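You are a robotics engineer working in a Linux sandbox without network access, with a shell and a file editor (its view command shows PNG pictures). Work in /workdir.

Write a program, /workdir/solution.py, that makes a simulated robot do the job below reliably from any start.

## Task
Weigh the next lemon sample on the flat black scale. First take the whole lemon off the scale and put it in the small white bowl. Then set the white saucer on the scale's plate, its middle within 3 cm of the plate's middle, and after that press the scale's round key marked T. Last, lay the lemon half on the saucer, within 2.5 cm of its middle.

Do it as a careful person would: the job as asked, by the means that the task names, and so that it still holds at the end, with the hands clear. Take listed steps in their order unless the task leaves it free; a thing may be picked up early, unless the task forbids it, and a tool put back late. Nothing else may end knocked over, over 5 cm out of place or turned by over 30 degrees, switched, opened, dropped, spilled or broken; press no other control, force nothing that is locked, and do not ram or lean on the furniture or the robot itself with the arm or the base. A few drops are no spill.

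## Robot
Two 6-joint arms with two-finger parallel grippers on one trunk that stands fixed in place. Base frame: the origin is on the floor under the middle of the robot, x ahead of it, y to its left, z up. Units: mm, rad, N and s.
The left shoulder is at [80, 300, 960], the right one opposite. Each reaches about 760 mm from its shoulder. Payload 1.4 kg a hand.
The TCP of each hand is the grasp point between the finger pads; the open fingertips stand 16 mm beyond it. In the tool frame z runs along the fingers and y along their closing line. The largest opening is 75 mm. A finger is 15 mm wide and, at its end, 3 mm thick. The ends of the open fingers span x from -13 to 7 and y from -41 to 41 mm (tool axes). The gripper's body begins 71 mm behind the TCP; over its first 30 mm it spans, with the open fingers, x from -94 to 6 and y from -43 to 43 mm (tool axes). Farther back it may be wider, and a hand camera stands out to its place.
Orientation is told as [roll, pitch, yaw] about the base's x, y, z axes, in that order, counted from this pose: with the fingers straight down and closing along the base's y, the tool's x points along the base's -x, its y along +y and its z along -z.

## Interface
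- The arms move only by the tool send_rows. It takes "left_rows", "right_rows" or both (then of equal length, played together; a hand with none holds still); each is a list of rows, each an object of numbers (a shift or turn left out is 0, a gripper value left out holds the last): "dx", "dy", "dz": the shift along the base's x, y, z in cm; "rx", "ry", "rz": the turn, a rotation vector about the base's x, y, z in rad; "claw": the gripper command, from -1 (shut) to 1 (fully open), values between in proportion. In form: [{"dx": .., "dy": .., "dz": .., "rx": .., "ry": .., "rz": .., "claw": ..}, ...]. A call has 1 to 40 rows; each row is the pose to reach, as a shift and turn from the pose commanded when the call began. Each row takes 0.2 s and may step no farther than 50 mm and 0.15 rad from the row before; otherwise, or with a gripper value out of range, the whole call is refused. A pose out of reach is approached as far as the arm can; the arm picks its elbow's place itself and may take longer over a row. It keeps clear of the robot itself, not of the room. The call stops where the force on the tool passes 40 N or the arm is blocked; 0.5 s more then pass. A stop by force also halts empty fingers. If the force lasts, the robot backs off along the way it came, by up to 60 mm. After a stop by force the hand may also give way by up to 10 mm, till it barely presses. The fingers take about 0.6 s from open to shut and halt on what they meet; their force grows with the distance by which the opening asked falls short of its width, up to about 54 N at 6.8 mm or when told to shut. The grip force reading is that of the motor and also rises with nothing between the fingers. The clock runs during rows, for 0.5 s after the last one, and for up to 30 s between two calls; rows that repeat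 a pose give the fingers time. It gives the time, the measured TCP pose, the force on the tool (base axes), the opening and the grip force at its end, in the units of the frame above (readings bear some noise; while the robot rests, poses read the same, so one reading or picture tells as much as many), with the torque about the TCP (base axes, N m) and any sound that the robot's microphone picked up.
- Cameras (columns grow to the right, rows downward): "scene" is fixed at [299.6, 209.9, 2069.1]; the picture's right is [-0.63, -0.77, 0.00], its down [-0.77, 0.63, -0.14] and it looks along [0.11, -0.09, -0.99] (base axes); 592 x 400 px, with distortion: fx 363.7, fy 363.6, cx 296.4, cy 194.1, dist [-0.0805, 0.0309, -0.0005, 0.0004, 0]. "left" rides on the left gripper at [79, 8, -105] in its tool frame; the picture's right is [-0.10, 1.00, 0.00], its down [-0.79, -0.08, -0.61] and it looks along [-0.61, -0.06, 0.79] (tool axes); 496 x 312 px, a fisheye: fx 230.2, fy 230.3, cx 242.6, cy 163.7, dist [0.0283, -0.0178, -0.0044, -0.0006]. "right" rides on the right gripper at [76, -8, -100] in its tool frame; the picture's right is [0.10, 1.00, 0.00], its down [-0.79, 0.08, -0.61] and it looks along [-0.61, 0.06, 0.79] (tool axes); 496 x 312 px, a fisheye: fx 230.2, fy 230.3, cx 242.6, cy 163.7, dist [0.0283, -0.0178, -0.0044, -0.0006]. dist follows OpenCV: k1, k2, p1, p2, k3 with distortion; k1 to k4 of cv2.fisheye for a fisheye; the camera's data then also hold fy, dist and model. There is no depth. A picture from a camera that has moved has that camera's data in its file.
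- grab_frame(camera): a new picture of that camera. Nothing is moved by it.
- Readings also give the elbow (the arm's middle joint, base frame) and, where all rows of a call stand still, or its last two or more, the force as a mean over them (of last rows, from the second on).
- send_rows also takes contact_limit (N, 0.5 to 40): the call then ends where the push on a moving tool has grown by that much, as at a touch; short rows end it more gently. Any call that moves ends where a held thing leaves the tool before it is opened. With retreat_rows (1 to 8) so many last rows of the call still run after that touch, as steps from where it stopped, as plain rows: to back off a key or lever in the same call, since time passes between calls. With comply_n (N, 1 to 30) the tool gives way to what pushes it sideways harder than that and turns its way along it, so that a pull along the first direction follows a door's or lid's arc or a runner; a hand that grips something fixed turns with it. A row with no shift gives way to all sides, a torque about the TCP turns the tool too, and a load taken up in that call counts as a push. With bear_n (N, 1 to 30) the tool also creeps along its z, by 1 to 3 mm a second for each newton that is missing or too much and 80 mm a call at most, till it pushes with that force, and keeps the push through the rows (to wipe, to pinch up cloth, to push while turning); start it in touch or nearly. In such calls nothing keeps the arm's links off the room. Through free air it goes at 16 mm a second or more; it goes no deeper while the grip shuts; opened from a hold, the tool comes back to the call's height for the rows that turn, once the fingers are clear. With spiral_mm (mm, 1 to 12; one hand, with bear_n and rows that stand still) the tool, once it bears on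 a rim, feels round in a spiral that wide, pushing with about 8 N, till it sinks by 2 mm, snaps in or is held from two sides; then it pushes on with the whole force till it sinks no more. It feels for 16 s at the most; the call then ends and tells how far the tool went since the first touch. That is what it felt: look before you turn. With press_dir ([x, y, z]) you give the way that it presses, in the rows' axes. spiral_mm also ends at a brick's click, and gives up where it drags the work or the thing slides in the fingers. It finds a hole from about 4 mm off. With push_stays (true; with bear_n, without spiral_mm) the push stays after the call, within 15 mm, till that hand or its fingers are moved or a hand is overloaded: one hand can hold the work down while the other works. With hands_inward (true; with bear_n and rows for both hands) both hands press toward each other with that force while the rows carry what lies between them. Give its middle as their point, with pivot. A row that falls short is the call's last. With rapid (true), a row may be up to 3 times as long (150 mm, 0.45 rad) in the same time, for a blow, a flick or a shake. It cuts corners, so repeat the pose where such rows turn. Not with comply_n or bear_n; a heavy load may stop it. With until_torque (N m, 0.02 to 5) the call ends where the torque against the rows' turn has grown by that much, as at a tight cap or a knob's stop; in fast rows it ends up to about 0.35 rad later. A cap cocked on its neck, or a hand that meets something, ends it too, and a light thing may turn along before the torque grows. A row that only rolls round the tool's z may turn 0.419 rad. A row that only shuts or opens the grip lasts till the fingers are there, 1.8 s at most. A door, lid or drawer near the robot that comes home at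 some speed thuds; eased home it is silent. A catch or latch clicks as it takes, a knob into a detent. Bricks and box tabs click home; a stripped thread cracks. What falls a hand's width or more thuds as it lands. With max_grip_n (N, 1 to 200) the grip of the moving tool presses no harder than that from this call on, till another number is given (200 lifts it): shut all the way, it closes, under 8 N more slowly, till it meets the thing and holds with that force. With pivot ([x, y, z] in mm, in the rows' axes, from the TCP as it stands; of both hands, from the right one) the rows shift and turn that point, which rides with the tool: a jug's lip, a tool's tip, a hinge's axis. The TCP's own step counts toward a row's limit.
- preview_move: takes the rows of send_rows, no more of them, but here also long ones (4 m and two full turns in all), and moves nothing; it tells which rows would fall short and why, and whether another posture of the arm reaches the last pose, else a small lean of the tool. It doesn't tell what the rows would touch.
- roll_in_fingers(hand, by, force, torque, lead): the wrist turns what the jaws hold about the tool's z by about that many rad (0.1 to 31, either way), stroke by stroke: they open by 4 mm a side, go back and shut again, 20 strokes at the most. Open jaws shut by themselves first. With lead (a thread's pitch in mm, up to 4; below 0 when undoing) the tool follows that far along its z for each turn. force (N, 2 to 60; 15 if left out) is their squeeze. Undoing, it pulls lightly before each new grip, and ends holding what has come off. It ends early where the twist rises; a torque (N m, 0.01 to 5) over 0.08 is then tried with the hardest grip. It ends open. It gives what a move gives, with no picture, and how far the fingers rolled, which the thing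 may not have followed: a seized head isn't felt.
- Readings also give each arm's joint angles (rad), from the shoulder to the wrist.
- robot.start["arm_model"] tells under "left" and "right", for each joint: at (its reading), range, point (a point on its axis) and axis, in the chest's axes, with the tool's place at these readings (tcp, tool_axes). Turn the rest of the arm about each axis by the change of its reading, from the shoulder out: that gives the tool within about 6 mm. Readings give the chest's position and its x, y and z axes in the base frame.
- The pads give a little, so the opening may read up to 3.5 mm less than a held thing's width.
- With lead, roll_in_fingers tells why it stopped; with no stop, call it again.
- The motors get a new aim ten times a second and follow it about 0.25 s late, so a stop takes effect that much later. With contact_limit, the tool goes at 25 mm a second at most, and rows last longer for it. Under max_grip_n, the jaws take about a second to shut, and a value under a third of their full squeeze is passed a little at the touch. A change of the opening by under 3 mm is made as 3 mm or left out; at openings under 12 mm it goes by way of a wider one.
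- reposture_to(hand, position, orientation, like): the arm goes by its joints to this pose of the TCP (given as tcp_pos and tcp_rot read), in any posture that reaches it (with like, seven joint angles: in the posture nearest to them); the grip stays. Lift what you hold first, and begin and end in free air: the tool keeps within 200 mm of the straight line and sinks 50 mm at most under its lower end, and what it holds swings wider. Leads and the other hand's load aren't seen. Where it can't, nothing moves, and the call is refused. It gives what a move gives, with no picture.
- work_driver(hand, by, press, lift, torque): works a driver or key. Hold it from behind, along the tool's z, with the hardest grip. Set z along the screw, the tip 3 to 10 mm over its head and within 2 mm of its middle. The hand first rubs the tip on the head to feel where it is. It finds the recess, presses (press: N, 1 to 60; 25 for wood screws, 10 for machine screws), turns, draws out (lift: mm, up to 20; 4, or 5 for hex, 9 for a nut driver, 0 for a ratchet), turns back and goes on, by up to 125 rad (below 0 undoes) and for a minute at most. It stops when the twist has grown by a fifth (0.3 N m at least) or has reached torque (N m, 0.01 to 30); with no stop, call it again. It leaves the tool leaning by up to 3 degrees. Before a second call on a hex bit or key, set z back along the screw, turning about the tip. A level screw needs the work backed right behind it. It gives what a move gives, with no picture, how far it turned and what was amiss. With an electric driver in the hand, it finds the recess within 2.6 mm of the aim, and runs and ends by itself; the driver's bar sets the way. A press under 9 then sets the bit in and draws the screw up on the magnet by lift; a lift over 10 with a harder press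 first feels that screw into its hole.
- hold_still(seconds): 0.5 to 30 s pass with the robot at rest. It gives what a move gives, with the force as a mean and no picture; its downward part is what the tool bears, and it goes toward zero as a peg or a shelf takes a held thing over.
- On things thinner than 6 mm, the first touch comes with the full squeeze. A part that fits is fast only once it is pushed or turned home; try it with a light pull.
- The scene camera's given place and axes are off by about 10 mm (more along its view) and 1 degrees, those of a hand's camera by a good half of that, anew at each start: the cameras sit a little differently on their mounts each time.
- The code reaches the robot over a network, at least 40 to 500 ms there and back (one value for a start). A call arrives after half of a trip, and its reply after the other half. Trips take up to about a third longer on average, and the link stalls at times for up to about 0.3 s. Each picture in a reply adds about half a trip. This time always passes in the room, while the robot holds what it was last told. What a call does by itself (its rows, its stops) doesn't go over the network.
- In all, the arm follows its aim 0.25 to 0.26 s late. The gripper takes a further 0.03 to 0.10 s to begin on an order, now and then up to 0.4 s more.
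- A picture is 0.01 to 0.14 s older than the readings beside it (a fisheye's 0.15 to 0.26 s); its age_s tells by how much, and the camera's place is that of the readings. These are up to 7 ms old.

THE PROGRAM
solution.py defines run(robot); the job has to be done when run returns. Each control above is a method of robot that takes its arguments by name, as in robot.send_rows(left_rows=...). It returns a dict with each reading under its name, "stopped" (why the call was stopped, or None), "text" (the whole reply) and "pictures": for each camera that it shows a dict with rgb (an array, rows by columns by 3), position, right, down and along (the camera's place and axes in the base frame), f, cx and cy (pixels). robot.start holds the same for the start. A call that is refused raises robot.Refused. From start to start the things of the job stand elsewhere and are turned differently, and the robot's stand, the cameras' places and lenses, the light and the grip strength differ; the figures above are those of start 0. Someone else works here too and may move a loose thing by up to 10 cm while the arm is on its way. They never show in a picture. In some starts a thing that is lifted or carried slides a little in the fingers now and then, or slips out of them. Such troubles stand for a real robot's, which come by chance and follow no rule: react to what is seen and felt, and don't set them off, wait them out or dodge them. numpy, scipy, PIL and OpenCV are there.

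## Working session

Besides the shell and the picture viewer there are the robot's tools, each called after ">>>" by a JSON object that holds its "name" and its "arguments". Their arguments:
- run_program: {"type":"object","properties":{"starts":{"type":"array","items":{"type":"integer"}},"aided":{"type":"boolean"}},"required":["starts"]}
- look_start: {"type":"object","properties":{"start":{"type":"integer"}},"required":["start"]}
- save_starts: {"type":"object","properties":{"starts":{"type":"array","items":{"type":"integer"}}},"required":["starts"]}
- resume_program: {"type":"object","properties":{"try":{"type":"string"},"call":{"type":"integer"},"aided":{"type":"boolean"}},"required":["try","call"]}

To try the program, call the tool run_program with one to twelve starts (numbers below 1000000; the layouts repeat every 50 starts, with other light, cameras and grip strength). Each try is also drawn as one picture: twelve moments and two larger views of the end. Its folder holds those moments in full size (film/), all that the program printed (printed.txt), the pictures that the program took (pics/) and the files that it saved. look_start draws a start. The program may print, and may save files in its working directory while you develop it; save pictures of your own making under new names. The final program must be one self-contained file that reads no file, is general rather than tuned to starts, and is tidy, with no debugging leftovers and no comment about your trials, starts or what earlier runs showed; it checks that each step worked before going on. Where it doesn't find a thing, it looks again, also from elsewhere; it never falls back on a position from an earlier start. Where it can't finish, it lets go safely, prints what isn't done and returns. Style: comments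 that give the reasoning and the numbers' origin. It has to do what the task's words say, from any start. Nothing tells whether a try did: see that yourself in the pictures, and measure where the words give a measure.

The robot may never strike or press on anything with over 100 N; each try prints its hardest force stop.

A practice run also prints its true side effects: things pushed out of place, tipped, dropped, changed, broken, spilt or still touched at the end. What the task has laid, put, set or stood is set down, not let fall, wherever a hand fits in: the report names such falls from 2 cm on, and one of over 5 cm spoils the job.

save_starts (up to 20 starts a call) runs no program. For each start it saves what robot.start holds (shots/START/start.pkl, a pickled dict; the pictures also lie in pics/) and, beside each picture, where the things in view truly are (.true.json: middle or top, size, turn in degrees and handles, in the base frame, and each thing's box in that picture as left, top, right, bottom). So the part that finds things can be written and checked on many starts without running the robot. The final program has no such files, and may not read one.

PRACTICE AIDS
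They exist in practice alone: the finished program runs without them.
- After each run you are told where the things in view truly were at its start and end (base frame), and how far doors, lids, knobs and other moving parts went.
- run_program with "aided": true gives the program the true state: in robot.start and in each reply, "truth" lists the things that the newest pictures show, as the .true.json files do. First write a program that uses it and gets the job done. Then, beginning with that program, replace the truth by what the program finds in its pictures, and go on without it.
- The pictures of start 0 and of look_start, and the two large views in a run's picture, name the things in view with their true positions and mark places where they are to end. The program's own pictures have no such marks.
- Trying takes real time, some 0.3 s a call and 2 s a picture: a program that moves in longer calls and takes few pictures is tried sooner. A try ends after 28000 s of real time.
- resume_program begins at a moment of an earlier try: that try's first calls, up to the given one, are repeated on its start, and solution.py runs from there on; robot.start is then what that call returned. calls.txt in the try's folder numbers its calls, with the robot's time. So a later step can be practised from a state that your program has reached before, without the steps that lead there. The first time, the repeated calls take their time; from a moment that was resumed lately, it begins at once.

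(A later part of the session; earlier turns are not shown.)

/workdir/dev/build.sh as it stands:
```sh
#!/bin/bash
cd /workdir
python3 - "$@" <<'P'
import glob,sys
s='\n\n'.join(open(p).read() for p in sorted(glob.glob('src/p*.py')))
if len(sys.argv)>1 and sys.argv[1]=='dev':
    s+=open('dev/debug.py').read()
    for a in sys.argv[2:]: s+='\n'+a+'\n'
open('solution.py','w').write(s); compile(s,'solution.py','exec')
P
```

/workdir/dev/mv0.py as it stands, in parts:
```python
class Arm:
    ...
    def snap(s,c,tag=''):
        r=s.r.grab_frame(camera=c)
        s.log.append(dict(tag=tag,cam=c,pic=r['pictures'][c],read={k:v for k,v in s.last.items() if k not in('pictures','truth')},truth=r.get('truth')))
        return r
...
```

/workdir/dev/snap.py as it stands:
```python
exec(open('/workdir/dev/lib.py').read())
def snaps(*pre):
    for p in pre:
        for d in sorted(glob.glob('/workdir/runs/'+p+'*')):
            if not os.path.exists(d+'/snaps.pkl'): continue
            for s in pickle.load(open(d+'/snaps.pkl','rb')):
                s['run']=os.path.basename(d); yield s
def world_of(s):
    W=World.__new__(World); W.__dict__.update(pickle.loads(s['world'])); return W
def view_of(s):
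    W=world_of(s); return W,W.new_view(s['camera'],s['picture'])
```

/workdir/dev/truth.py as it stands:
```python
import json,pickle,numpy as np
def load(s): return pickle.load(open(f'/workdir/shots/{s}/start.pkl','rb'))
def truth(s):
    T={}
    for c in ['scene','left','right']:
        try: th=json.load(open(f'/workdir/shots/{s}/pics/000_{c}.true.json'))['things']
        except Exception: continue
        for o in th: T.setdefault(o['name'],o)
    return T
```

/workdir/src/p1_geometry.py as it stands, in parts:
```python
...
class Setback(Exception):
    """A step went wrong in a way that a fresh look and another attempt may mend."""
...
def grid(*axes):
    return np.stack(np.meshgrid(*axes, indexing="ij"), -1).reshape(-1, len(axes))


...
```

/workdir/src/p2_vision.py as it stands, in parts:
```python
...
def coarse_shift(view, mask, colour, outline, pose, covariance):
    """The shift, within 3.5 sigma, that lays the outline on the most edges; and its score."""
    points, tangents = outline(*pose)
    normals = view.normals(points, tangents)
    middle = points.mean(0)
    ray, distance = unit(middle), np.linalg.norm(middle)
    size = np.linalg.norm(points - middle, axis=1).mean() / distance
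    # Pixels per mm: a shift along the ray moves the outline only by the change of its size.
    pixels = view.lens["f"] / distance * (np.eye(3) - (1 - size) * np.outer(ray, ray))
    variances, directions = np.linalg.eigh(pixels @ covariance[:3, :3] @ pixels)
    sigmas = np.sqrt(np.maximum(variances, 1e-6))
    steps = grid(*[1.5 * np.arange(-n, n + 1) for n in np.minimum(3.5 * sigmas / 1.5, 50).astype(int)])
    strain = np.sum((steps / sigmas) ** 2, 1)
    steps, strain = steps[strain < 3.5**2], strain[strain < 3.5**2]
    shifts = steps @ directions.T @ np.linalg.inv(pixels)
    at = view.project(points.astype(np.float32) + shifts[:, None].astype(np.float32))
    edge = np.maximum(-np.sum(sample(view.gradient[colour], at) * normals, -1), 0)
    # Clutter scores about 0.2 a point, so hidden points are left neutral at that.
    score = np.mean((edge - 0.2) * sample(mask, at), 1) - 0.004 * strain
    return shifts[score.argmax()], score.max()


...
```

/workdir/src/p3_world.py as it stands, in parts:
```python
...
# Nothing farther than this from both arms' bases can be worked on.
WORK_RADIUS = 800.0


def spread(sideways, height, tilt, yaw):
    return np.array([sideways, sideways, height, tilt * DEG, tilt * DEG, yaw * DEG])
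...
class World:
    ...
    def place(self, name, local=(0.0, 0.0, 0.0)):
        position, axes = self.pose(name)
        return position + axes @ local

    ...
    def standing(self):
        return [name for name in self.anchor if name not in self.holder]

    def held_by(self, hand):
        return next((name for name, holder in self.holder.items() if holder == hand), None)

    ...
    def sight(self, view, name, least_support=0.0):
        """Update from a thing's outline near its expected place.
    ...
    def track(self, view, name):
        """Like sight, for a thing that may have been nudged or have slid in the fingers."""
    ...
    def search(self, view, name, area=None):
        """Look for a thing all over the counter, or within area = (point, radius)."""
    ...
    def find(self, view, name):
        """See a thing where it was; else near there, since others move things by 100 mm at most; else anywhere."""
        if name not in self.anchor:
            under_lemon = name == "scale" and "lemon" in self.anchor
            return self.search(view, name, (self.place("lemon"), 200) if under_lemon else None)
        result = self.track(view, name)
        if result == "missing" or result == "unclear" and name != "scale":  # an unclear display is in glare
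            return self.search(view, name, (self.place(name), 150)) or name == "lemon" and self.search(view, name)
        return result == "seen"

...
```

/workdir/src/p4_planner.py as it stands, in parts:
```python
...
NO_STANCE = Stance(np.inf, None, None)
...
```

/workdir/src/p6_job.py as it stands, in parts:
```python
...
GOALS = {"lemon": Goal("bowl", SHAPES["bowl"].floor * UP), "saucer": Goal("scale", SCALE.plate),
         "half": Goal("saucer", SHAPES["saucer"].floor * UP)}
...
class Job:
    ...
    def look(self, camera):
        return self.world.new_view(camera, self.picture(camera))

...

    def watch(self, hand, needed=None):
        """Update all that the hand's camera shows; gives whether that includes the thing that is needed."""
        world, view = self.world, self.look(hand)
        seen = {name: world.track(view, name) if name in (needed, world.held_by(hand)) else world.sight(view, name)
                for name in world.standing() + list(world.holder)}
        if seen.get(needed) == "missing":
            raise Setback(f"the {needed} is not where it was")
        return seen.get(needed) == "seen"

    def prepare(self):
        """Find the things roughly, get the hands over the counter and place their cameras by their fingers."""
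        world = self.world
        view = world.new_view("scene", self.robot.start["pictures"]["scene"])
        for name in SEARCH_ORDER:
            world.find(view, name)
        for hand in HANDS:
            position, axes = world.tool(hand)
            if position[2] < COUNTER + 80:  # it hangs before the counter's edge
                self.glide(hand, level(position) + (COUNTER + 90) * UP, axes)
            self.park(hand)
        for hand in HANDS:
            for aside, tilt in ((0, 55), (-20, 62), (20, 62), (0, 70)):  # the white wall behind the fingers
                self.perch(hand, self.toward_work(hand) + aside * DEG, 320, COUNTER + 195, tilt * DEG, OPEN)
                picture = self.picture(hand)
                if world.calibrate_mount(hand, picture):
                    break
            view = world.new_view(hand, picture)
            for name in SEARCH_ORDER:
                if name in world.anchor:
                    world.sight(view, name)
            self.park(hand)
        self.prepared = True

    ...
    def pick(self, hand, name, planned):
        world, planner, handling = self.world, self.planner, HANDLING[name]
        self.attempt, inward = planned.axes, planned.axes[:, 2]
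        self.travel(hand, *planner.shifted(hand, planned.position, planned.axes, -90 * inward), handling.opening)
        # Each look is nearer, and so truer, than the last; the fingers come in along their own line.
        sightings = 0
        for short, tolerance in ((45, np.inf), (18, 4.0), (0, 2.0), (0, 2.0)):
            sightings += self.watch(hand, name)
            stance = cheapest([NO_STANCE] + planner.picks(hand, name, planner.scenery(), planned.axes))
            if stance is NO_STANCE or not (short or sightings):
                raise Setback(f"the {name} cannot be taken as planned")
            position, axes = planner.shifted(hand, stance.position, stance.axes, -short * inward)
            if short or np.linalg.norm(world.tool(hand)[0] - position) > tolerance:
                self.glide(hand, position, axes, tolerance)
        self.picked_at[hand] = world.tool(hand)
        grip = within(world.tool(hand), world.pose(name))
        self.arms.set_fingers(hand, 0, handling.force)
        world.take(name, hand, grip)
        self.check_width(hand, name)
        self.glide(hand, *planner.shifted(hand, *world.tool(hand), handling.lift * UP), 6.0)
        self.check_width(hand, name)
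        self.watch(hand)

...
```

View /workdir/v/a.png

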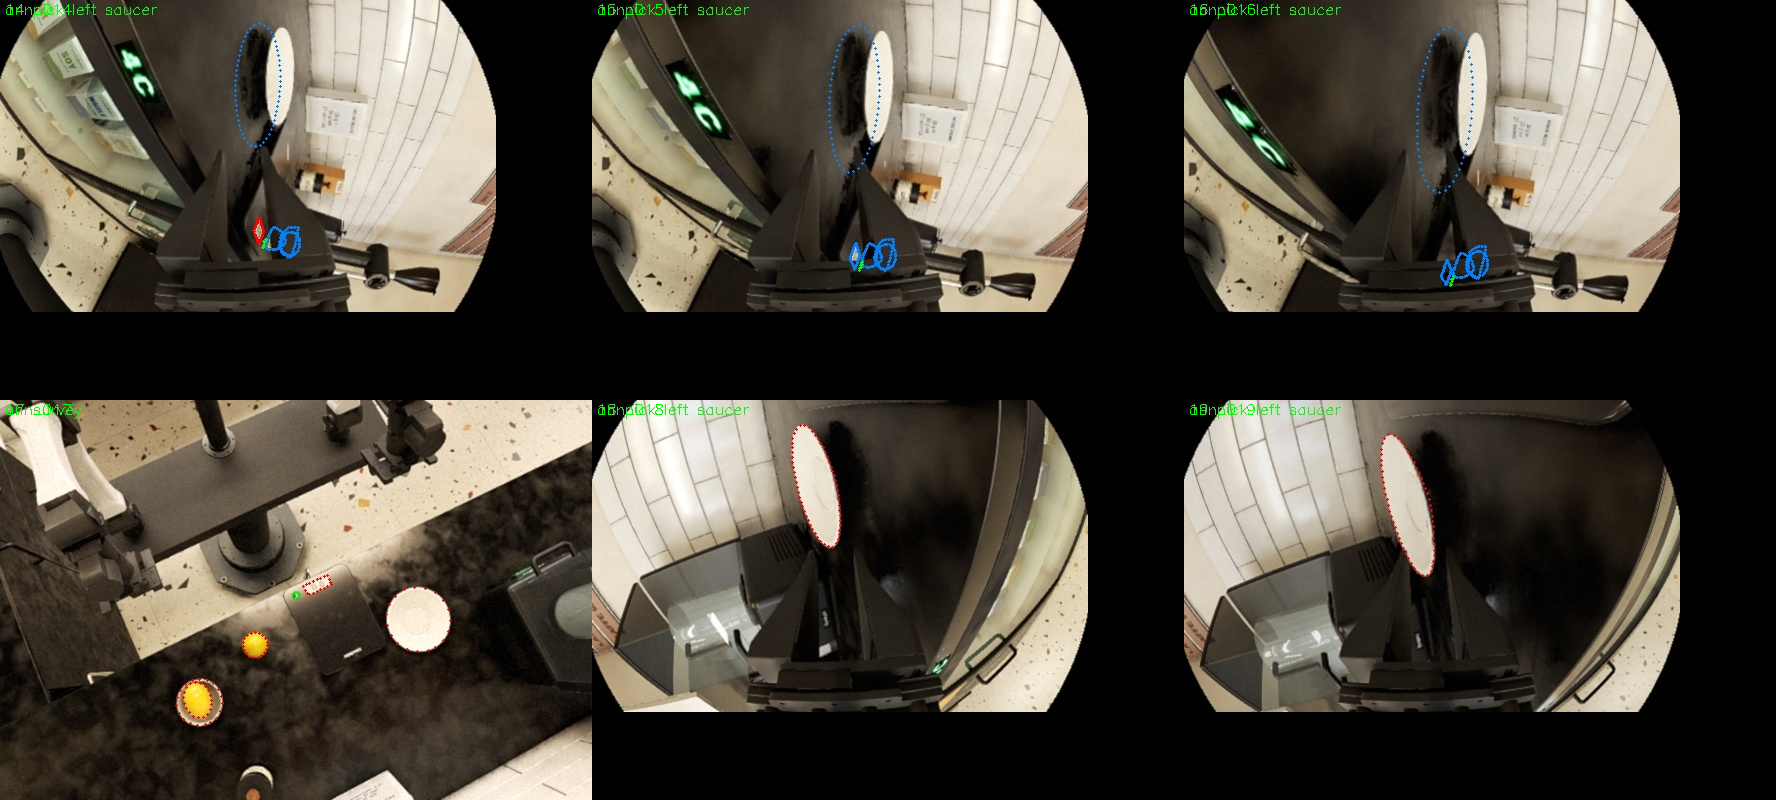

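```bash
cd /workdir; cat dev/lib.py; cat > dev/t_moved.py <<'P'
exec(open('/workdir/dev/snap.py').read())
import collections
_fo=fit_outline
def fit_outline(*a):
    global FIT; FIT=_fo(*a); return FIT
C=collections.defaultdict(collections.Counter); rng=np.random.default_rng(0)
last=None
for s in snaps(*sys.argv[1:]):
    first=(s['run'],s['tag'])!=last; last=(s['run'],s['tag'])
    t=s['tag'].split()
    if not first or t[0] not in('pick','put','tare'): continue
    n='scale' if t[0]=='tare' else t[2] if t[0]=='pick' else GOALS[t[2]].carrier
    if s['res'].get(n)!='seen': continue
    for k in range(6):
        W,v=view_of(s); p0=W.place(n); d=rng.uniform(15,100); a=rng.uniform(0,6.28)
        W.state[W.slot[n][:2]]+=d*np.array([np.cos(a),np.sin(a)])
        FIT=None; r=W.track(v,n); e=np.linalg.norm(W.place(n)-p0)
        if r=='seen' and e>6: r='WRONG'
        C[t[0],n][r]+=1
        if r in('unclear','WRONG','hidden'):
            f=FIT; found=W.search(v,n,(W.place(n),150))
            print(s['run'],s['i'],s['tag'],n,'d %.0f'%d,r,'err %.0f'%e,'(%.0f,%.0f)'%(100*f.seen,100*f.support) if f else '','search',found,'%.0f'%np.linalg.norm(W.place(n)-p0))
for k in sorted(C): print(k,dict(C[k]))
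P
time python3 dev/t_moved.py 012 | tail -120
```

```text
import sys,time,pickle,os; sys.path.insert(0,'/workdir/dev')
import glob
exec(''.join(open(p).read()+'\n\n' for p in sorted(glob.glob('/workdir/src/p*.py'))))
import truth as TT
N=dict(lemon='lemon',half='lemon half',bowl='sugar bowl',saucer='saucer')
np.set_printoptions(precision=1,suppress=True,linewidth=200)
def true_place(T,n):
    if n=='scale': return np.array(T['kitchen scale tare button']['centre'])+[0,0,2]
    return np.array(T[N[n]]['centre'])-[0,0,dict(lemon=0,half=19,bowl=21.5,saucer=9.5)[n]]
def est_place(W,n): return W.place(n,SCALE.key) if n=='scale' else W.place(n)
def draw(W,view,scale=2):
    im=cv2.resize(view.rgb[...,::-1].astype(np.uint8),None,fx=scale,fy=scale,interpolation=cv2.INTER_CUBIC)
    m=cv2.resize(view.mask,None,fx=scale,fy=scale,interpolation=cv2.INTER_NEAREST)
    cs,_=cv2.findContours((m>.5).astype(np.uint8),cv2.RETR_LIST,cv2.CHAIN_APPROX_NONE); cv2.drawContours(im,cs,-1,(255,128,0),1)
    def dots(P,c):
        for u,v in view.project(P[unit(P)[:,2]>0.2]): cv2.circle(im,(int(round((u+.5)*scale-.5)),int(round((v+.5)*scale-.5))),1,c,-1)
    cam=W.camera(view.camera)
    for n in W.anchor:
        pose=within(cam,W.pose(n))
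        if unit(pose[0])[2]<0.3: continue
        dots(hull_outline(SHAPES[n].points)(*pose)[0],(0,0,255))
        if n=='scale': dots(pose[0]+(SCALE.key+revolved([(8.5,0)],16))@pose[1].T,(0,255,0))
    if view.camera in HANDS: dots(finger_outline(W.opening[view.camera])(*within(W.mount[view.camera],(FINGERTIP,np.eye(3))))[0],(0,255,0))
    return im
def sheet(ims,cols):
    H=max(i.shape[0] for i in ims); W=max(i.shape[1] for i in ims)
    ims=[cv2.copyMakeBorder(i,0,H-i.shape[0],0,W-i.shape[1],0) for i in ims]
    while len(ims)%cols: ims.append(ims[0]*0)
    return np.vstack([np.hstack(ims[i:i+cols]) for i in range(0,len(ims),cols)])
real	1m32.640s
user	1m29.696s
sys	0m15.305s
```

```bash
cd /workdir; free -m; (timeout 300 python3 -u dev/t_moved.py 012_start10; echo rc $?) 2>&1 | tail -40
```

```text
               total        used        free      shared  buff/cache   available
Mem:            3984         235        3848          13          48        3748
Swap:              0           0           0
012_start10 5 pick right lemon lemon d 67 unclear err 67 (100,4) search True 2
012_start10 10 put right lemon bowl d 88 unclear err 88 (64,17) search True 3
012_start10 10 put right lemon bowl d 88 hidden err 88 (46,15) search True 3
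012_start10 18 pick left saucer saucer d 67 unclear err 67 (82,13) search True 0
012_start10 18 pick left saucer saucer d 100 unclear err 100 (100,0) search True 0
012_start10 18 pick left saucer saucer d 73 unclear err 73 (68,8) search True 0
012_start10 18 pick left saucer saucer d 74 unclear err 74 (79,9) search True 0
012_start10 18 pick left saucer saucer d 60 unclear err 60 (100,98) search True 0
012_start10 23 put left saucer scale d 94 hidden err 94 (50,71) search True 0
012_start10 27 tare  scale d 82 hidden err 82 (30,0) search True 0
012_start10 27 tare  scale d 90 unclear err 90 (100,27) search True 0
012_start10 36 put left half saucer d 52 unclear err 52 (70,3) search True 1
bash: line 179:  4564 Killed                     timeout 300 python3 -u dev/t_moved.py 012_start10
rc 137
```

```bash
cd /workdir; python3 - <<'P'
import re
p='src/p2_vision.py'; s=open(p).read()
old="""    steps = grid(*[1.5 * np.arange(-n, n + 1) for n in np.minimum(3.5 * sigmas / 1.5, 50).astype(int)])
"""
new="""    reach = np.minimum(3.5 * sigmas, 75)
    pitch = max(1.5, np.cbrt(np.prod(2 * reach) / 40000))  # coarser for a thing right before the lens
    steps = grid(*[pitch * np.arange(-n, n + 1) for n in (reach / pitch).astype(int)])
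"""
assert old in s; open(p,'w').write(s.replace(old,new))
p='src/p6_job.py'; s=open(p).read()
old=s[s.index("    def watch(self"):s.index("    def prepare(self")]
new='''    def watch(self, hand, needed=None):
        """Update all that the hand's camera shows; gives whether that includes the thing that is needed."""
        world, view = self.world, self.look(hand)
        seen = {name: world.track(view, name) if name in (needed, world.held_by(hand)) else world.sight(view, name)
                for name in world.standing() + list(world.holder)}
        if needed is None or seen[needed] == "seen":
            return True
        expected = world.place(needed)
        found = world.search(view, needed, (expected, MOVED_RADIUS))
        # Beyond 15 mm the way in that was planned no longer suits.
        if np.linalg.norm(world.place(needed) - expected) > 15 or not found and seen[needed] == "missing":
            raise Setback(f"the {needed} is not where it was")
        return found

'''
s=s.replace(old,new)
old="""            if stance is NO_STANCE or not (short or sightings):"""
new="""            if stance is NO_STANCE or short < 45 and not sightings:"""
assert old in s; s=s.replace(old,new); open(p,'w').write(s)
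p='src/p3_world.py'; s=open(p).read()
s=s.replace("""WORK_RADIUS = 800.0
""","""WORK_RADIUS = 800.0
# Others move a thing by 100 mm at most; with a margin, that is where it is looked for.
MOVED_RADIUS = 150.0
""")
s=s.replace('''"""See a thing where it was; else near there, since others move things by 100 mm at most; else anywhere."""''','''"""See a thing where it was, else near there; the lemon may also have rolled anywhere."""''')
s=s.replace("return self.search(view, name, (self.place(name), 150)) or name == \"lemon\" and self.search(view, name)","near = self.place(name), MOVED_RADIUS\n            return self.search(view, name, near) or name == \"lemon\" and self.search(view, name)")
open(p,'w').write(s)
p='dev/t_moved.py'; s=open(p).read()
s=s[:s.index("        C[t[0],n][r]+=1")]+'''        t0=time.process_time(); found=None
        if r not in('seen','WRONG'):
            f=FIT; found=W.search(v,n,(W.place(n),150)); e2=np.linalg.norm(W.place(n)-p0)
            r=r+('+ok' if found and e2<8 else '+FALSE' if found else '+none')
        C[t[0],n][r]+=1
        if r in('unclear+none','WRONG','hidden+none') or 'FALSE' in r or time.process_time()-t0>3:
            print(s['run'],s['i'],s['tag'],n,'d %.0f'%d,r,'err %.0f'%np.linalg.norm(W.place(n)-p0),'%.1fs'%(time.process_time()-t0))
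for k in sorted(C): print(k,dict(C[k]))
import resource; print('maxrss MB',resource.getrusage(0).ru_maxrss/1e3)
'''
open(p,'w').write(s)
P
time timeout 570 python3 -u dev/t_moved.py 012 | tail -120
```

```text
012_start10 23 put left saucer scale d 56 missing+ok err 0 27.0s
012_start10 23 put left saucer scale d 94 hidden+ok err 0 23.5s
012_start10 23 put left saucer scale d 64 missing+ok err 0 24.2s
012_start10 23 put left saucer scale d 66 missing+ok err 0 23.9s
012_start10 23 put left saucer scale d 48 missing+ok err 0 26.4s
012_start10 27 tare  scale d 82 hidden+ok err 0 7.9s
012_start10 27 tare  scale d 90 unclear+ok err 0 6.8s
012_start10 27 tare  scale d 44 missing+ok err 0 10.2s
012_start10 27 tare  scale d 53 missing+ok err 0 11.7s
012_start10 36 put left half saucer d 52 unclear+ok err 1 3.9s
012_start10 36 put left half saucer d 57 hidden+ok err 1 4.2s
012_start10 36 put left half saucer d 68 unclear+ok err 1 4.1s
012_start10 36 put left half saucer d 96 hidden+ok err 1 3.7s
012_start10 36 put left half saucer d 79 hidden+ok err 1 3.7s
012_start10 36 put left half saucer d 60 unclear+ok err 1 3.8s
012_start12 18 put left saucer scale d 44 missing+none err 44 9.2s
012_start12 18 put left saucer scale d 97 hidden+none err 97 9.0s
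012_start12 18 put left saucer scale d 90 missing+none err 90 8.8s
012_start12 18 put left saucer scale d 65 hidden+none err 65 9.1s
012_start12 22 tare  scale d 84 unclear+ok err 0 7.2s
012_start12 22 tare  scale d 40 missing+ok err 0 8.1s
012_start12 22 tare  scale d 85 missing+ok err 0 6.9s
012_start12 22 tare  scale d 97 unclear+ok err 0 7.3s
012_start12 22 tare  scale d 62 missing+ok err 0 7.2s
012_start12 22 tare  scale d 87 missing+ok err 0 4.9s
012_start12 31 put right half saucer d 95 hidden+ok err 0 3.9s
012_start12 31 put right half saucer d 89 hidden+ok err 0 3.8s
012_start12 31 put right half saucer d 47 hidden+ok err 0 4.5s
012_start12 31 put right half saucer d 57 unclear+ok err 0 3.9s
012_start12 31 put right half saucer d 81 unclear+ok err 0 4.6s
012_start2 18 put left saucer scale d 64 hidden+none err 64 4.9s
012_start2 18 put left saucer scale d 97 missing+none err 97 5.3s
012_start2 18 put left saucer scale d 57 hidden+none err 57 5.0s
012_start2 22 tare  scale d 93 missing+ok err 0 3.9s
012_start2 31 put right half saucer d 83 hidden+ok err 1 3.8s
012_start2 31 put right half saucer d 84 hidden+ok err 1 4.0s
012_start2 31 put right half saucer d 71 unclear+ok err 1 3.1s
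012_start27 20 put left saucer scale d 64 missing+none err 64 6.5s
012_start27 20 put left saucer scale d 48 missing+none err 48 6.6s
012_start27 20 put left saucer scale d 55 hidden+none err 55 5.1s
012_start27 20 put left saucer scale d 51 hidden+none err 51 5.8s
012_start27 20 put left saucer scale d 73 hidden+none err 73 6.1s
012_start27 35 put left half saucer d 74 hidden+ok err 0 4.3s
012_start27 35 put left half saucer d 46 hidden+ok err 0 4.6s
012_start27 35 put left half saucer d 95 unclear+ok err 0 3.9s
012_start27 35 put left half saucer d 59 unclear+ok err 0 4.4s
012_start4 18 put right saucer scale d 70 missing+ok err 0 8.3s
012_start4 18 put right saucer scale d 59 hidden+ok err 0 7.6s
012_start4 18 put right saucer scale d 95 hidden+ok err 0 8.6s
012_start4 22 tare  scale d 87 missing+ok err 0 5.0s
012_start4 22 tare  scale d 48 missing+ok err 0 3.5s
012_start4 22 tare  scale d 85 missing+ok err 0 3.8s
012_start4 22 tare  scale d 86 missing+ok err 0 4.6s
012_start4 22 tare  scale d 74 missing+ok err 0 5.0s
012_start4 22 tare  scale d 85 missing+ok err 0 3.5s
012_start4 31 put right half saucer d 96 hidden+ok err 0 4.0s
012_start4 31 put right half saucer d 98 hidden+ok err 0 4.0s
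012_start4 31 put right half saucer d 99 unclear+ok err 0 3.7s
012_start4 31 put right half saucer d 81 unclear+ok err 0 4.0s
012_start4 31 put right half saucer d 69 unclear+ok err 0 3.9s
real	9m30.011s
user	9m13.360s
sys	0m51.298s
```

```bash
cd /workdir; python3 - <<'P'
p='src/p6_job.py'; s=open(p).read()
old=s[s.index("    def watch(self"):s.index("    def prepare(self")]
new='''    def watch(self, hand, needed=None):
        """Update all that the hand's camera shows; gives whether that includes the thing that is needed."""
        world, view = self.world, self.look(hand)
        for name in world.standing():
            if name != needed:
                world.sight(view, name)
        if world.held_by(hand):
            world.track(view, world.held_by(hand))
        if needed is None:
            return True
        expected = world.place(needed)
        result = world.track(view, needed)
        found = result == "seen" or world.search(view, needed, (expected, MOVED_RADIUS))
        if not found:
            world.find(self.look("scene"), needed)
        # 25 mm is more than the first guess errs, and more than the planned way in allows for.
        if np.linalg.norm(world.place(needed) - expected) > 25 or result == "missing" and not found:
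            raise Setback(f"the {needed} is not where it was")
        return found

'''
s=s.replace(old,new); open(p,'w').write(s)
P
dev/build.sh dev "MOST_ROUNDS = 14"
```

```text
(no output)
```

>>> {"name": "run_program", "arguments": {"starts": [10,13,14,16,17,19,20,21,23,26], "aided": true}}

```text
start 10: the program ran to its end; ended at 231 s after 103 calls; force stops 0; side effects: none; picture: runs/013_start10/film.png
truly, at the start (base frame, mm): lemon middle [530.0, 41.0, 966.0]; sugar bowl middle [552.0, -301.0, 941.0], turned -104.0 degrees; saucer middle [529.0, 257.0, 930.0], turned -11.0 degrees; kitchen scale pan top [532.0, 50.0, 938.0], turned -90.0 degrees; kitchen scale tare button middle [428.0, -5.0, 939.0], slid to -0.0 (shut 0.0, open 2.0); lemon half middle [488.0, -141.0, 939.0], turned -55.0 degrees; kitchen scale middle [514.0, 50.0, 929.0], turned -90.0 degrees; blender start key middle [616.0, 480.0, 982.0], slid to -0.0 (shut 0.0, open 4.0); soy drink carton middle [522.0, 349.0, 602.0], turned -90.0 degrees; whole milk carton middle [522.0, 237.0, 602.0], turned -89.0 degrees; cold brew bottle middle [523.0, -316.0, 573.0], turned -91.0 degrees; oat drink carton middle [520.0, 461.0, 602.0], turned -91.0 degrees; cold brew bottle middle [522.0, -224.0, 573.0], turned -89.0 degrees; oat drink carton middle [520.0, 126.0, 602.0], turned -91.0 degrees; bottle fridge door middle [410.0, -272.0, 490.0], turned to 0.0 degrees (shut 0.0, open 100.0); cold brew bottle middle [523.0, -410.0, 573.0], turned -89.0 degrees
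truly, at the end (base frame, mm): lemon middle [546.0, -306.0, 953.0]; sugar bowl middle [551.0, -302.0, 941.0], turned -103.0 degrees; saucer middle [532.0, 50.0, 948.0], turned -32.0 degrees; kitchen scale pan top [532.0, 50.0, 938.0], turned -90.0 degrees; kitchen scale tare button middle [428.0, -5.0, 939.0], slid to -0.0 (shut 0.0, open 2.0); lemon half middle [528.0, 53.0, 963.0], turned -36.0 degrees; kitchen scale middle [514.0, 50.0, 929.0], turned -90.0 degrees; blender start key middle [616.0, 480.0, 982.0], slid to -0.0 (shut 0.0, open 4.0)
truly, parts that move: kitchen scale tare button slides from 0 (shut) to 2 (open) mm: -0 at the start, -0 to 1.4 on the way, -0 at the end; blender start key slides from 0 (shut) to 4 (open) mm: -0 at the start, -0 to -0 on the way, -0 at the end; bottle fridge door turns from 0 (shut) to 100 (open) degrees: 0 at the start, 0 to 0 on the way, 0 at the end; kettle lid turns from 0 (shut) to 82 (open) degrees: -0 at the start, -0 to -0 on the way, -0 at the end; kettle switch turns from 0 (shut) to 14 (open) degrees: 0 at the start, 0 to 0 on the way, 0 at the end

start 13: the program ran to its end; ended at 220 s after 102 calls; force stops 0; side effects: none; picture: runs/013_start13/film.png
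truly, at the start (base frame, mm): lemon middle [547.0, -59.0, 966.0]; sugar bowl middle [548.0, -405.0, 941.0], turned -59.0 degrees; saucer middle [499.0, 269.0, 930.0], turned -54.0 degrees; kitchen scale pan top [549.0, -50.0, 938.0], turned -90.0 degrees; kitchen scale tare button middle [445.0, -105.0, 939.0], slid to -0.0 (shut 0.0, open 2.0); lemon half middle [563.0, -181.0, 939.0], turned -81.0 degrees; blender start key middle [616.0, 380.0, 982.0], slid to -0.0 (shut 0.0, open 4.0); kitchen scale middle [531.0, -50.0, 929.0], turned -90.0 degrees; oat drink carton middle [520.0, 361.0, 602.0], turned -91.0 degrees; soy drink carton middle [522.0, 249.0, 602.0], turned -90.0 degrees; cold brew bottle middle [522.0, -324.0, 573.0], turned -89.0 degrees; cold brew bottle middle [522.0, -231.0, 573.0], turned -93.0 degrees; whole milk carton middle [522.0, 137.0, 602.0], turned -89.0 degrees; whole milk carton middle [523.0, 473.0, 602.0], turned -90.0 degrees; cold brew bottle middle [523.0, -416.0, 573.0], turned -91.0 degrees; milk fridge door middle [410.0, 248.0, 490.0], turned to 0.0 degrees (shut 0.0, open 100.0)
truly, at the end (base frame, mm): lemon middle [542.0, -406.0, 952.0]; sugar bowl middle [546.0, -406.0, 941.0], turned -58.0 degrees; saucer middle [555.0, -47.0, 948.0], turned -85.0 degrees; kitchen scale pan top [549.0, -50.0, 938.0], turned -90.0 degrees; kitchen scale tare button middle [445.0, -105.0, 939.0], slid to -0.0 (shut 0.0, open 2.0); lemon half middle [551.0, -48.0, 963.0], turned -82.0 degrees; blender start key middle [616.0, 380.0, 982.0], slid to -0.0 (shut 0.0, open 4.0); kitchen scale middle [531.0, -50.0, 929.0], turned -90.0 degrees
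truly, parts that move: kitchen scale tare button slides from 0 (shut) to 2 (open) mm: -0 at the start, -0 to 2 on the way, -0 at the end; blender start key slides from 0 (shut) to 4 (open) mm: -0 at the start, -0 to -0 on the way, -0 at the end; milk fridge door turns from 0 (shut) to 100 (open) degrees: 0 at the start, 0 to 0 on the way, 0 at the end; bottle fridge door turns from 0 (shut) to 100 (open) degrees: 0 at the start, 0 to 0 on the way, 0 at the end; kettle lid turns from 0 (shut) to 82 (open) degrees: -0 at the start, -0 to -0 on the way, -0 at the end; kettle switch turns from 0 (shut) to 14 (open) degrees: 0 at the start, 0 to 0 on the way, 0 at the end; blender sound hood turns from 0 (shut) to 95 (open) degrees: -0 at the start, -0 to -0 on the way, -0 at the end

start 14: the program ran to its end; ended at 216 s after 96 calls; force stops 0; side effects: none; picture: runs/013_start14/film.png
truly, at the start (base frame, mm): lemon middle [605.0, 41.0, 966.0]; sugar bowl middle [542.0, -213.0, 941.0], turned 93.0 degrees; saucer middle [424.0, 333.0, 930.0], turned 158.0 degrees; kitchen scale pan top [607.0, 50.0, 938.0], turned -90.0 degrees; kitchen scale tare button middle [503.0, -5.0, 939.0], slid to -0.0 (shut 0.0, open 2.0); lemon half middle [527.0, -92.0, 939.0], turned 144.0 degrees; blender start key middle [566.0, 480.0, 982.0], slid to -0.0 (shut 0.0, open 4.0); kitchen scale middle [589.0, 50.0, 929.0], turned -90.0 degrees; blender jar middle [663.0, 480.0, 1165.0], turned -90.0 degrees
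truly, at the end (base frame, mm): lemon middle [537.0, -215.0, 953.0]; sugar bowl middle [542.0, -213.0, 941.0], turned 93.0 degrees; saucer middle [605.0, 48.0, 948.0], turned 131.0 degrees; kitchen scale pan top [607.0, 50.0, 938.0], turned -90.0 degrees; kitchen scale tare button middle [503.0, -5.0, 939.0], slid to -0.0 (shut 0.0, open 2.0); lemon half middle [605.0, 49.0, 963.0], turned 175.0 degrees; blender start key middle [566.0, 480.0, 982.0], slid to -0.0 (shut 0.0, open 4.0); kitchen scale middle [589.0, 50.0, 929.0], turned -90.0 degrees
truly, parts that move: kitchen scale tare button slides from 0 (shut) to 2 (open) mm: -0 at the start, -0 to 2 on the way, -0 at the end; blender start key slides from 0 (shut) to 4 (open) mm: -0 at the start, -0 to -0 on the way, -0 at the end

start 16: the program ran to its end; ended at 227 s after 106 calls; force stops 0; side effects: none; picture: runs/013_start16/film.png
truly, at the start (base frame, mm): lemon middle [555.0, -9.0, 966.0]; sugar bowl middle [559.0, -283.0, 941.0], turned -19.0 degrees; saucer middle [534.0, 358.0, 930.0], turned -129.0 degrees; kitchen scale pan top [557.0, 0.0, 938.0], turned -90.0 degrees; kitchen scale tare button middle [453.0, -55.0, 939.0], slid to -0.0 (shut 0.0, open 2.0); lemon half middle [604.0, -176.0, 939.0], turned 93.0 degrees; blender start key middle [616.0, 430.0, 982.0], slid to -0.0 (shut 0.0, open 4.0); soy drink carton middle [522.0, 299.0, 602.0], turned -90.0 degrees; kitchen scale middle [539.0, 0.0, 929.0], turned -90.0 degrees; oat drink carton middle [520.0, 411.0, 602.0], turned -91.0 degrees; whole milk carton middle [522.0, 187.0, 602.0], turned -89.0 degrees; cold brew bottle middle [522.0, -274.0, 573.0], turned -89.0 degrees; cold brew bottle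 middle [523.0, -366.0, 573.0], turned -91.0 degrees; bottle fridge door middle [410.0, -322.0, 490.0], turned to 0.0 degrees (shut 0.0, open 100.0); milk fridge door middle [410.0, 298.0, 490.0], turned to 0.0 degrees (shut 0.0, open 100.0); cold brew bottle middle [522.0, -181.0, 573.0], turned -93.0 degrees
truly, at the end (base frame, mm): lemon middle [554.0, -286.0, 953.0]; sugar bowl middle [558.0, -285.0, 941.0], turned -18.0 degrees; saucer middle [558.0, -1.0, 948.0], turned -152.0 degrees; kitchen scale pan top [557.0, 0.0, 938.0], turned -90.0 degrees; kitchen scale tare button middle [453.0, -55.0, 939.0], slid to -0.0 (shut 0.0, open 2.0); lemon half middle [555.0, -1.0, 963.0], turned 133.0 degrees; blender start key middle [616.0, 430.0, 982.0], slid to -0.0 (shut 0.0, open 4.0); kitchen scale middle [539.0, 0.0, 929.0], turned -90.0 degrees
truly, parts that move: kitchen scale tare button slides from 0 (shut) to 2 (open) mm: -0 at the start, -0 to 2 on the way, -0 at the end; blender start key slides from 0 (shut) to 4 (open) mm: -0 at the start, -0 to -0 on the way, -0 at the end; bottle fridge door turns from 0 (shut) to 100 (open) degrees: 0 at the start, 0 to 0 on the way, 0 at the end; milk fridge door turns from 0 (shut) to 100 (open) degrees: 0 at the start, 0 to 0 on the way, 0 at the end; blender sound hood turns from 0 (shut) to 95 (open) degrees: -0 at the start, -0 to -0 on the way, -0 at the end

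start 17: the program ran to its end; ended at 266 s after 121 calls; force stops 0; side effects: none; picture: runs/013_start17/film.png
truly, at the start (base frame, mm): lemon middle [546.0, 22.0, 966.0]; sugar bowl middle [507.0, -129.0, 941.0], turned 104.0 degrees; saucer middle [450.0, 379.0, 930.0], turned 20.0 degrees; kitchen scale pan top [548.0, 31.0, 938.0], turned -90.0 degrees; kitchen scale tare button middle [444.0, -24.0, 939.0], slid to -0.0 (shut 0.0, open 2.0); lemon half middle [434.0, -264.0, 939.0], turned 5.0 degrees; blender start key middle [566.0, 430.0, 982.0], slid to -0.0 (shut 0.0, open 4.0); kitchen scale middle [530.0, 31.0, 929.0], turned -90.0 degrees; blender jar middle [663.0, 430.0, 1165.0], turned -90.0 degrees
truly, at the end (base frame, mm): lemon middle [503.0, -136.0, 953.0]; sugar bowl middle [507.0, -130.0, 941.0], turned 104.0 degrees; saucer middle [553.0, 33.0, 948.0], turned -20.0 degrees; kitchen scale pan top [548.0, 31.0, 938.0], turned -90.0 degrees; kitchen scale tare button middle [444.0, -24.0, 939.0], slid to -0.0 (shut 0.0, open 2.0); lemon half middle [553.0, 33.0, 963.0], turned 41.0 degrees; blender start key middle [566.0, 430.0, 982.0], slid to -0.0 (shut 0.0, open 4.0); kitchen scale middle [530.0, 31.0, 929.0], turned -90.0 degrees
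truly, parts that move: kitchen scale tare button slides from 0 (shut) to 2 (open) mm: -0 at the start, -0 to 2 on the way, -0 at the end; blender start key slides from 0 (shut) to 4 (open) mm: -0 at the start, -0 to -0 on the way, -0 at the end; blender sound hood turns from 0 (shut) to 95 (open) degrees: -0 at the start, -0 to -0 on the way, -0 at the end
Setback: the saucer is not in the fingers.

start 19: the program ran to its end; ended at 430 s after 200 calls; force stops 0; side effects: none; picture: runs/013_start19/film.png
truly, at the start (base frame, mm): lemon middle [556.0, -9.0, 966.0]; sugar bowl middle [640.0, -281.0, 941.0], turned -2.0 degrees; saucer middle [557.0, 215.0, 930.0], turned 42.0 degrees; kitchen scale pan top [558.0, 0.0, 938.0], turned -90.0 degrees; kitchen scale tare button middle [454.0, -55.0, 939.0], slid to -0.0 (shut 0.0, open 2.0); lemon half middle [452.0, -288.0, 939.0], turned 157.0 degrees; blender start key middle [616.0, 430.0, 982.0], slid to -0.0 (shut 0.0, open 4.0); soy drink carton middle [522.0, 299.0, 602.0], turned -90.0 degrees; kitchen scale middle [540.0, 0.0, 929.0], turned -90.0 degrees; oat drink carton middle [520.0, 411.0, 602.0], turned -91.0 degrees; whole milk carton middle [522.0, 187.0, 602.0], turned -89.0 degrees; cold brew bottle middle [522.0, -274.0, 573.0], turned -89.0 degrees; cold brew bottle middle [523.0, -366.0, 573.0], turned -91.0 degrees; bottle fridge door middle [410.0, -322.0, 490.0], turned to 0.0 degrees (shut 0.0, open 100.0); milk fridge door middle [410.0, 298.0, 490.0], turned to 0.0 degrees (shut 0.0, open 100.0); cold brew bottle middle [522.0, -181.0, 573.0], turned -93.0 degrees
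truly, at the end (base frame, mm): lemon middle [634.0, -282.0, 953.0]; sugar bowl middle [639.0, -281.0, 941.0], turned -1.0 degrees; saucer middle [560.0, 0.0, 948.0], turned 8.0 degrees; kitchen scale pan top [558.0, 0.0, 938.0], turned -90.0 degrees; kitchen scale tare button middle [454.0, -55.0, 939.0], slid to -0.0 (shut 0.0, open 2.0); lemon half middle [456.0, -128.0, 939.0], turned 13.0 degrees; blender start key middle [616.0, 430.0, 982.0], slid to -0.0 (shut 0.0, open 4.0); kitchen scale middle [540.0, 0.0, 929.0], turned -90.0 degrees
truly, parts that move: kitchen scale tare button slides from 0 (shut) to 2 (open) mm: -0 at the start, -0 to 2 on the way, -0 at the end; blender start key slides from 0 (shut) to 4 (open) mm: -0 at the start, -0 to -0 on the way, -0 at the end; bottle fridge door turns from 0 (shut) to 100 (open) degrees: 0 at the start, 0 to 0 on the way, 0 at the end; milk fridge door turns from 0 (shut) to 100 (open) degrees: 0 at the start, 0 to 0 on the way, 0 at the end; kettle lid turns from 0 (shut) to 82 (open) degrees: -0 at the start, -0 to -0 on the way, -0 at the end; blender sound hood turns from 0 (shut) to 95 (open) degrees: -0 at the start, -0 to -0 on the way, -0 at the end
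Setback: the right arm was stopped: stopped in row 8 (right hand): the held thing left the tool; the commanded pose is now the measured one.
Setback: the saucer is not where it was.
Setback: the right arm was stopped: stopped in row 40 (right hand): the held thing left the tool; the commanded pose is now the measured one.
Setback: the half cannot be taken as planned.
Setback: the half is not where it was.
Setback: the half cannot be taken as planned.
Setback: the half cannot be taken as planned.
Setback: the half cannot be taken as planned.
Setback: the half cannot be taken as planned.
Not done: the lemon half onto the saucer.

start 20: the program ran to its end; ended at 218 s after 99 calls; force stops 0; side effects: none; picture: runs/013_start20/film.png
truly, at the start (base frame, mm): lemon middle [607.0, -59.0, 966.0]; sugar bowl middle [661.0, -270.0, 941.0], turned -90.0 degrees; saucer middle [424.0, 195.0, 930.0], turned -136.0 degrees; kitchen scale pan top [609.0, -50.0, 938.0], turned -90.0 degrees; kitchen scale tare button middle [505.0, -105.0, 939.0], slid to -0.0 (shut 0.0, open 2.0); lemon half middle [549.0, -248.0, 939.0], turned -60.0 degrees; blender start key middle [566.0, 380.0, 982.0], slid to -0.0 (shut 0.0, open 4.0); blender jar middle [663.0, 380.0, 1165.0], turned -90.0 degrees
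truly, at the end (base frame, mm): lemon middle [656.0, -273.0, 953.0]; sugar bowl middle [660.0, -271.0, 941.0], turned -89.0 degrees; saucer middle [610.0, -51.0, 948.0], turned -165.0 degrees; kitchen scale pan top [609.0, -50.0, 938.0], turned -90.0 degrees; kitchen scale tare button middle [505.0, -105.0, 939.0], slid to -0.0 (shut 0.0, open 2.0); lemon half middle [607.0, -50.0, 963.0], turned -42.0 degrees; blender start key middle [566.0, 380.0, 982.0], slid to -0.0 (shut 0.0, open 4.0); kitchen scale middle [591.0, -50.0, 929.0], turned -90.0 degrees; blender jar middle [663.0, 380.0, 1165.0], turned -90.0 degrees
truly, parts that move: kitchen scale tare button slides from 0 (shut) to 2 (open) mm: -0 at the start, -0 to 1.2 on the way, -0 at the end; blender start key slides from 0 (shut) to 4 (open) mm: -0 at the start, -0 to -0 on the way, -0 at the end

start 21: the program ran to its end; ended at 208 s after 94 calls; force stops 0; side effects: none; picture: runs/013_start21/film.png
truly, at the start (base frame, mm): lemon middle [611.0, 41.0, 966.0]; sugar bowl middle [602.0, -255.0, 941.0], turned 64.0 degrees; saucer middle [442.0, 316.0, 930.0], turned 106.0 degrees; kitchen scale pan top [613.0, 50.0, 938.0], turned -90.0 degrees; kitchen scale tare button middle [509.0, -5.0, 939.0], slid to -0.0 (shut 0.0, open 2.0); lemon half middle [441.0, -148.0, 939.0], turned -165.0 degrees; blender start key middle [566.0, 480.0, 982.0], slid to -0.0 (shut 0.0, open 4.0); kitchen scale middle [595.0, 50.0, 929.0], turned -90.0 degrees; blender jar middle [663.0, 480.0, 1165.0], turned -90.0 degrees
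truly, at the end (base frame, mm): lemon middle [595.0, -258.0, 953.0]; sugar bowl middle [600.0, -257.0, 941.0], turned 64.0 degrees; saucer middle [620.0, 54.0, 948.0], turned 94.0 degrees; kitchen scale pan top [613.0, 50.0, 938.0], turned -90.0 degrees; kitchen scale tare button middle [509.0, -5.0, 939.0], slid to -0.0 (shut 0.0, open 2.0); lemon half middle [621.0, 54.0, 963.0], turned -138.0 degrees; blender start key middle [566.0, 480.0, 982.0], slid to -0.0 (shut 0.0, open 4.0); kitchen scale middle [595.0, 50.0, 929.0], turned -90.0 degrees
truly, parts that move: kitchen scale tare button slides from 0 (shut) to 2 (open) mm: -0 at the start, -0 to 1.4 on the way, -0 at the end; blender start key slides from 0 (shut) to 4 (open) mm: -0 at the start, -0 to -0 on the way, -0 at the end; kettle lid turns from 0 (shut) to 82 (open) degrees: -0 at the start, -0 to -0 on the way, -0 at the end
Setback: the saucer is not in the fingers.

start 23: the program ran to its end; ended at 213 s after 100 calls; force stops 0; side effects: none; picture: runs/013_start23/film.png
truly, at the start (base frame, mm): lemon middle [543.0, -9.0, 966.0]; sugar bowl middle [606.0, -342.0, 941.0], turned -44.0 degrees; saucer middle [523.0, 257.0, 930.0], turned -71.0 degrees; kitchen scale pan top [545.0, 0.0, 938.0], turned -90.0 degrees; kitchen scale tare button middle [441.0, -55.0, 939.0], slid to -0.0 (shut 0.0, open 2.0); lemon half middle [459.0, -204.0, 939.0], turned 31.0 degrees; blender start key middle [616.0, 430.0, 982.0], slid to -0.0 (shut 0.0, open 4.0); soy drink carton middle [522.0, 299.0, 602.0], turned -90.0 degrees; kitchen scale middle [527.0, 0.0, 929.0], turned -90.0 degrees; oat drink carton middle [520.0, 411.0, 602.0], turned -91.0 degrees; whole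 milk carton middle [522.0, 187.0, 602.0], turned -89.0 degrees; cold brew bottle middle [522.0, -274.0, 573.0], turned -89.0 degrees; cold brew bottle middle [523.0, -366.0, 573.0], turned -91.0 degrees; bottle fridge door middle [410.0, -322.0, 490.0], turned to 0.0 degrees (shut 0.0, open 100.0); milk fridge door middle [410.0, 298.0, 490.0], turned to 0.0 degrees (shut 0.0, open 100.0); cold brew bottle middle [522.0, -181.0, 573.0], turned -93.0 degrees
truly, at the end (base frame, mm): lemon middle [600.0, -344.0, 953.0]; sugar bowl middle [606.0, -342.0, 941.0], turned -44.0 degrees; saucer middle [543.0, 0.0, 948.0], turned -95.0 degrees; kitchen scale pan top [545.0, 0.0, 938.0], turned -90.0 degrees; kitchen scale tare button middle [441.0, -55.0, 939.0], slid to -0.0 (shut 0.0, open 2.0); lemon half middle [541.0, 0.0, 963.0], turned 35.0 degrees; blender start key middle [616.0, 430.0, 982.0], slid to -0.0 (shut 0.0, open 4.0); kitchen scale middle [527.0, 0.0, 929.0], turned -90.0 degrees
truly, parts that move: kitchen scale tare button slides from 0 (shut) to 2 (open) mm: -0 at the start, -0 to 2 on the way, -0 at the end; blender start key slides from 0 (shut) to 4 (open) mm: -0 at the start, -0 to -0 on the way, -0 at the end; bottle fridge door turns from 0 (shut) to 100 (open) degrees: 0 at the start, 0 to 0 on the way, 0 at the end; milk fridge door turns from 0 (shut) to 100 (open) degrees: 0 at the start, 0 to 0 on the way, 0 at the end; kettle lid turns from 0 (shut) to 82 (open) degrees: -0 at the start, -0 to -0 on the way, -0 at the end; kettle switch turns from 0 (shut) to 14 (open) degrees: 0 at the start, 0 to 0 on the way, 0 at the end

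start 26: the program ran to its end; ended at 199 s after 98 calls; force stops 0; side effects: none; picture: runs/013_start26/film.png
truly, at the start (base frame, mm): lemon middle [629.0, 41.0, 966.0]; sugar bowl middle [608.0, -295.0, 941.0], turned 25.0 degrees; saucer middle [438.0, 281.0, 930.0], turned 162.0 degrees; kitchen scale pan top [631.0, 50.0, 938.0], turned -90.0 degrees; kitchen scale tare button middle [527.0, -5.0, 939.0], slid to -0.0 (shut 0.0, open 2.0); lemon half middle [573.0, -91.0, 939.0], turned -15.0 degrees; blender start key middle [566.0, 480.0, 982.0], slid to -0.0 (shut 0.0, open 4.0); kitchen scale middle [613.0, 50.0, 929.0], turned -90.0 degrees; blender jar middle [663.0, 480.0, 1165.0], turned -90.0 degrees
truly, at the end (base frame, mm): lemon middle [603.0, -293.0, 953.0]; sugar bowl middle [608.0, -295.0, 941.0], turned 25.0 degrees; saucer middle [631.0, 47.0, 948.0], turned 130.0 degrees; kitchen scale pan top [631.0, 50.0, 938.0], turned -90.0 degrees; kitchen scale tare button middle [527.0, -5.0, 939.0], slid to -0.0 (shut 0.0, open 2.0); lemon half middle [629.0, 49.0, 963.0], turned -9.0 degrees; blender start key middle [566.0, 480.0, 982.0], slid to -0.0 (shut 0.0, open 4.0); kitchen scale middle [613.0, 50.0, 929.0], turned -90.0 degrees
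truly, parts that move: kitchen scale tare button slides from 0 (shut) to 2 (open) mm: -0 at the start, -0 to 0.9 on the way, -0 at the end; blender start key slides from 0 (shut) to 4 (open) mm: -0 at the start, -0 to -0 on the way, -0 at the end; kettle lid turns from 0 (shut) to 82 (open) degrees: -0 at the start, -0 to -0 on the way, -0 at the end; kettle switch turns from 0 (shut) to 14 (open) degrees: 0 at the start, 0 to 0 on the way, 0 at the end
```

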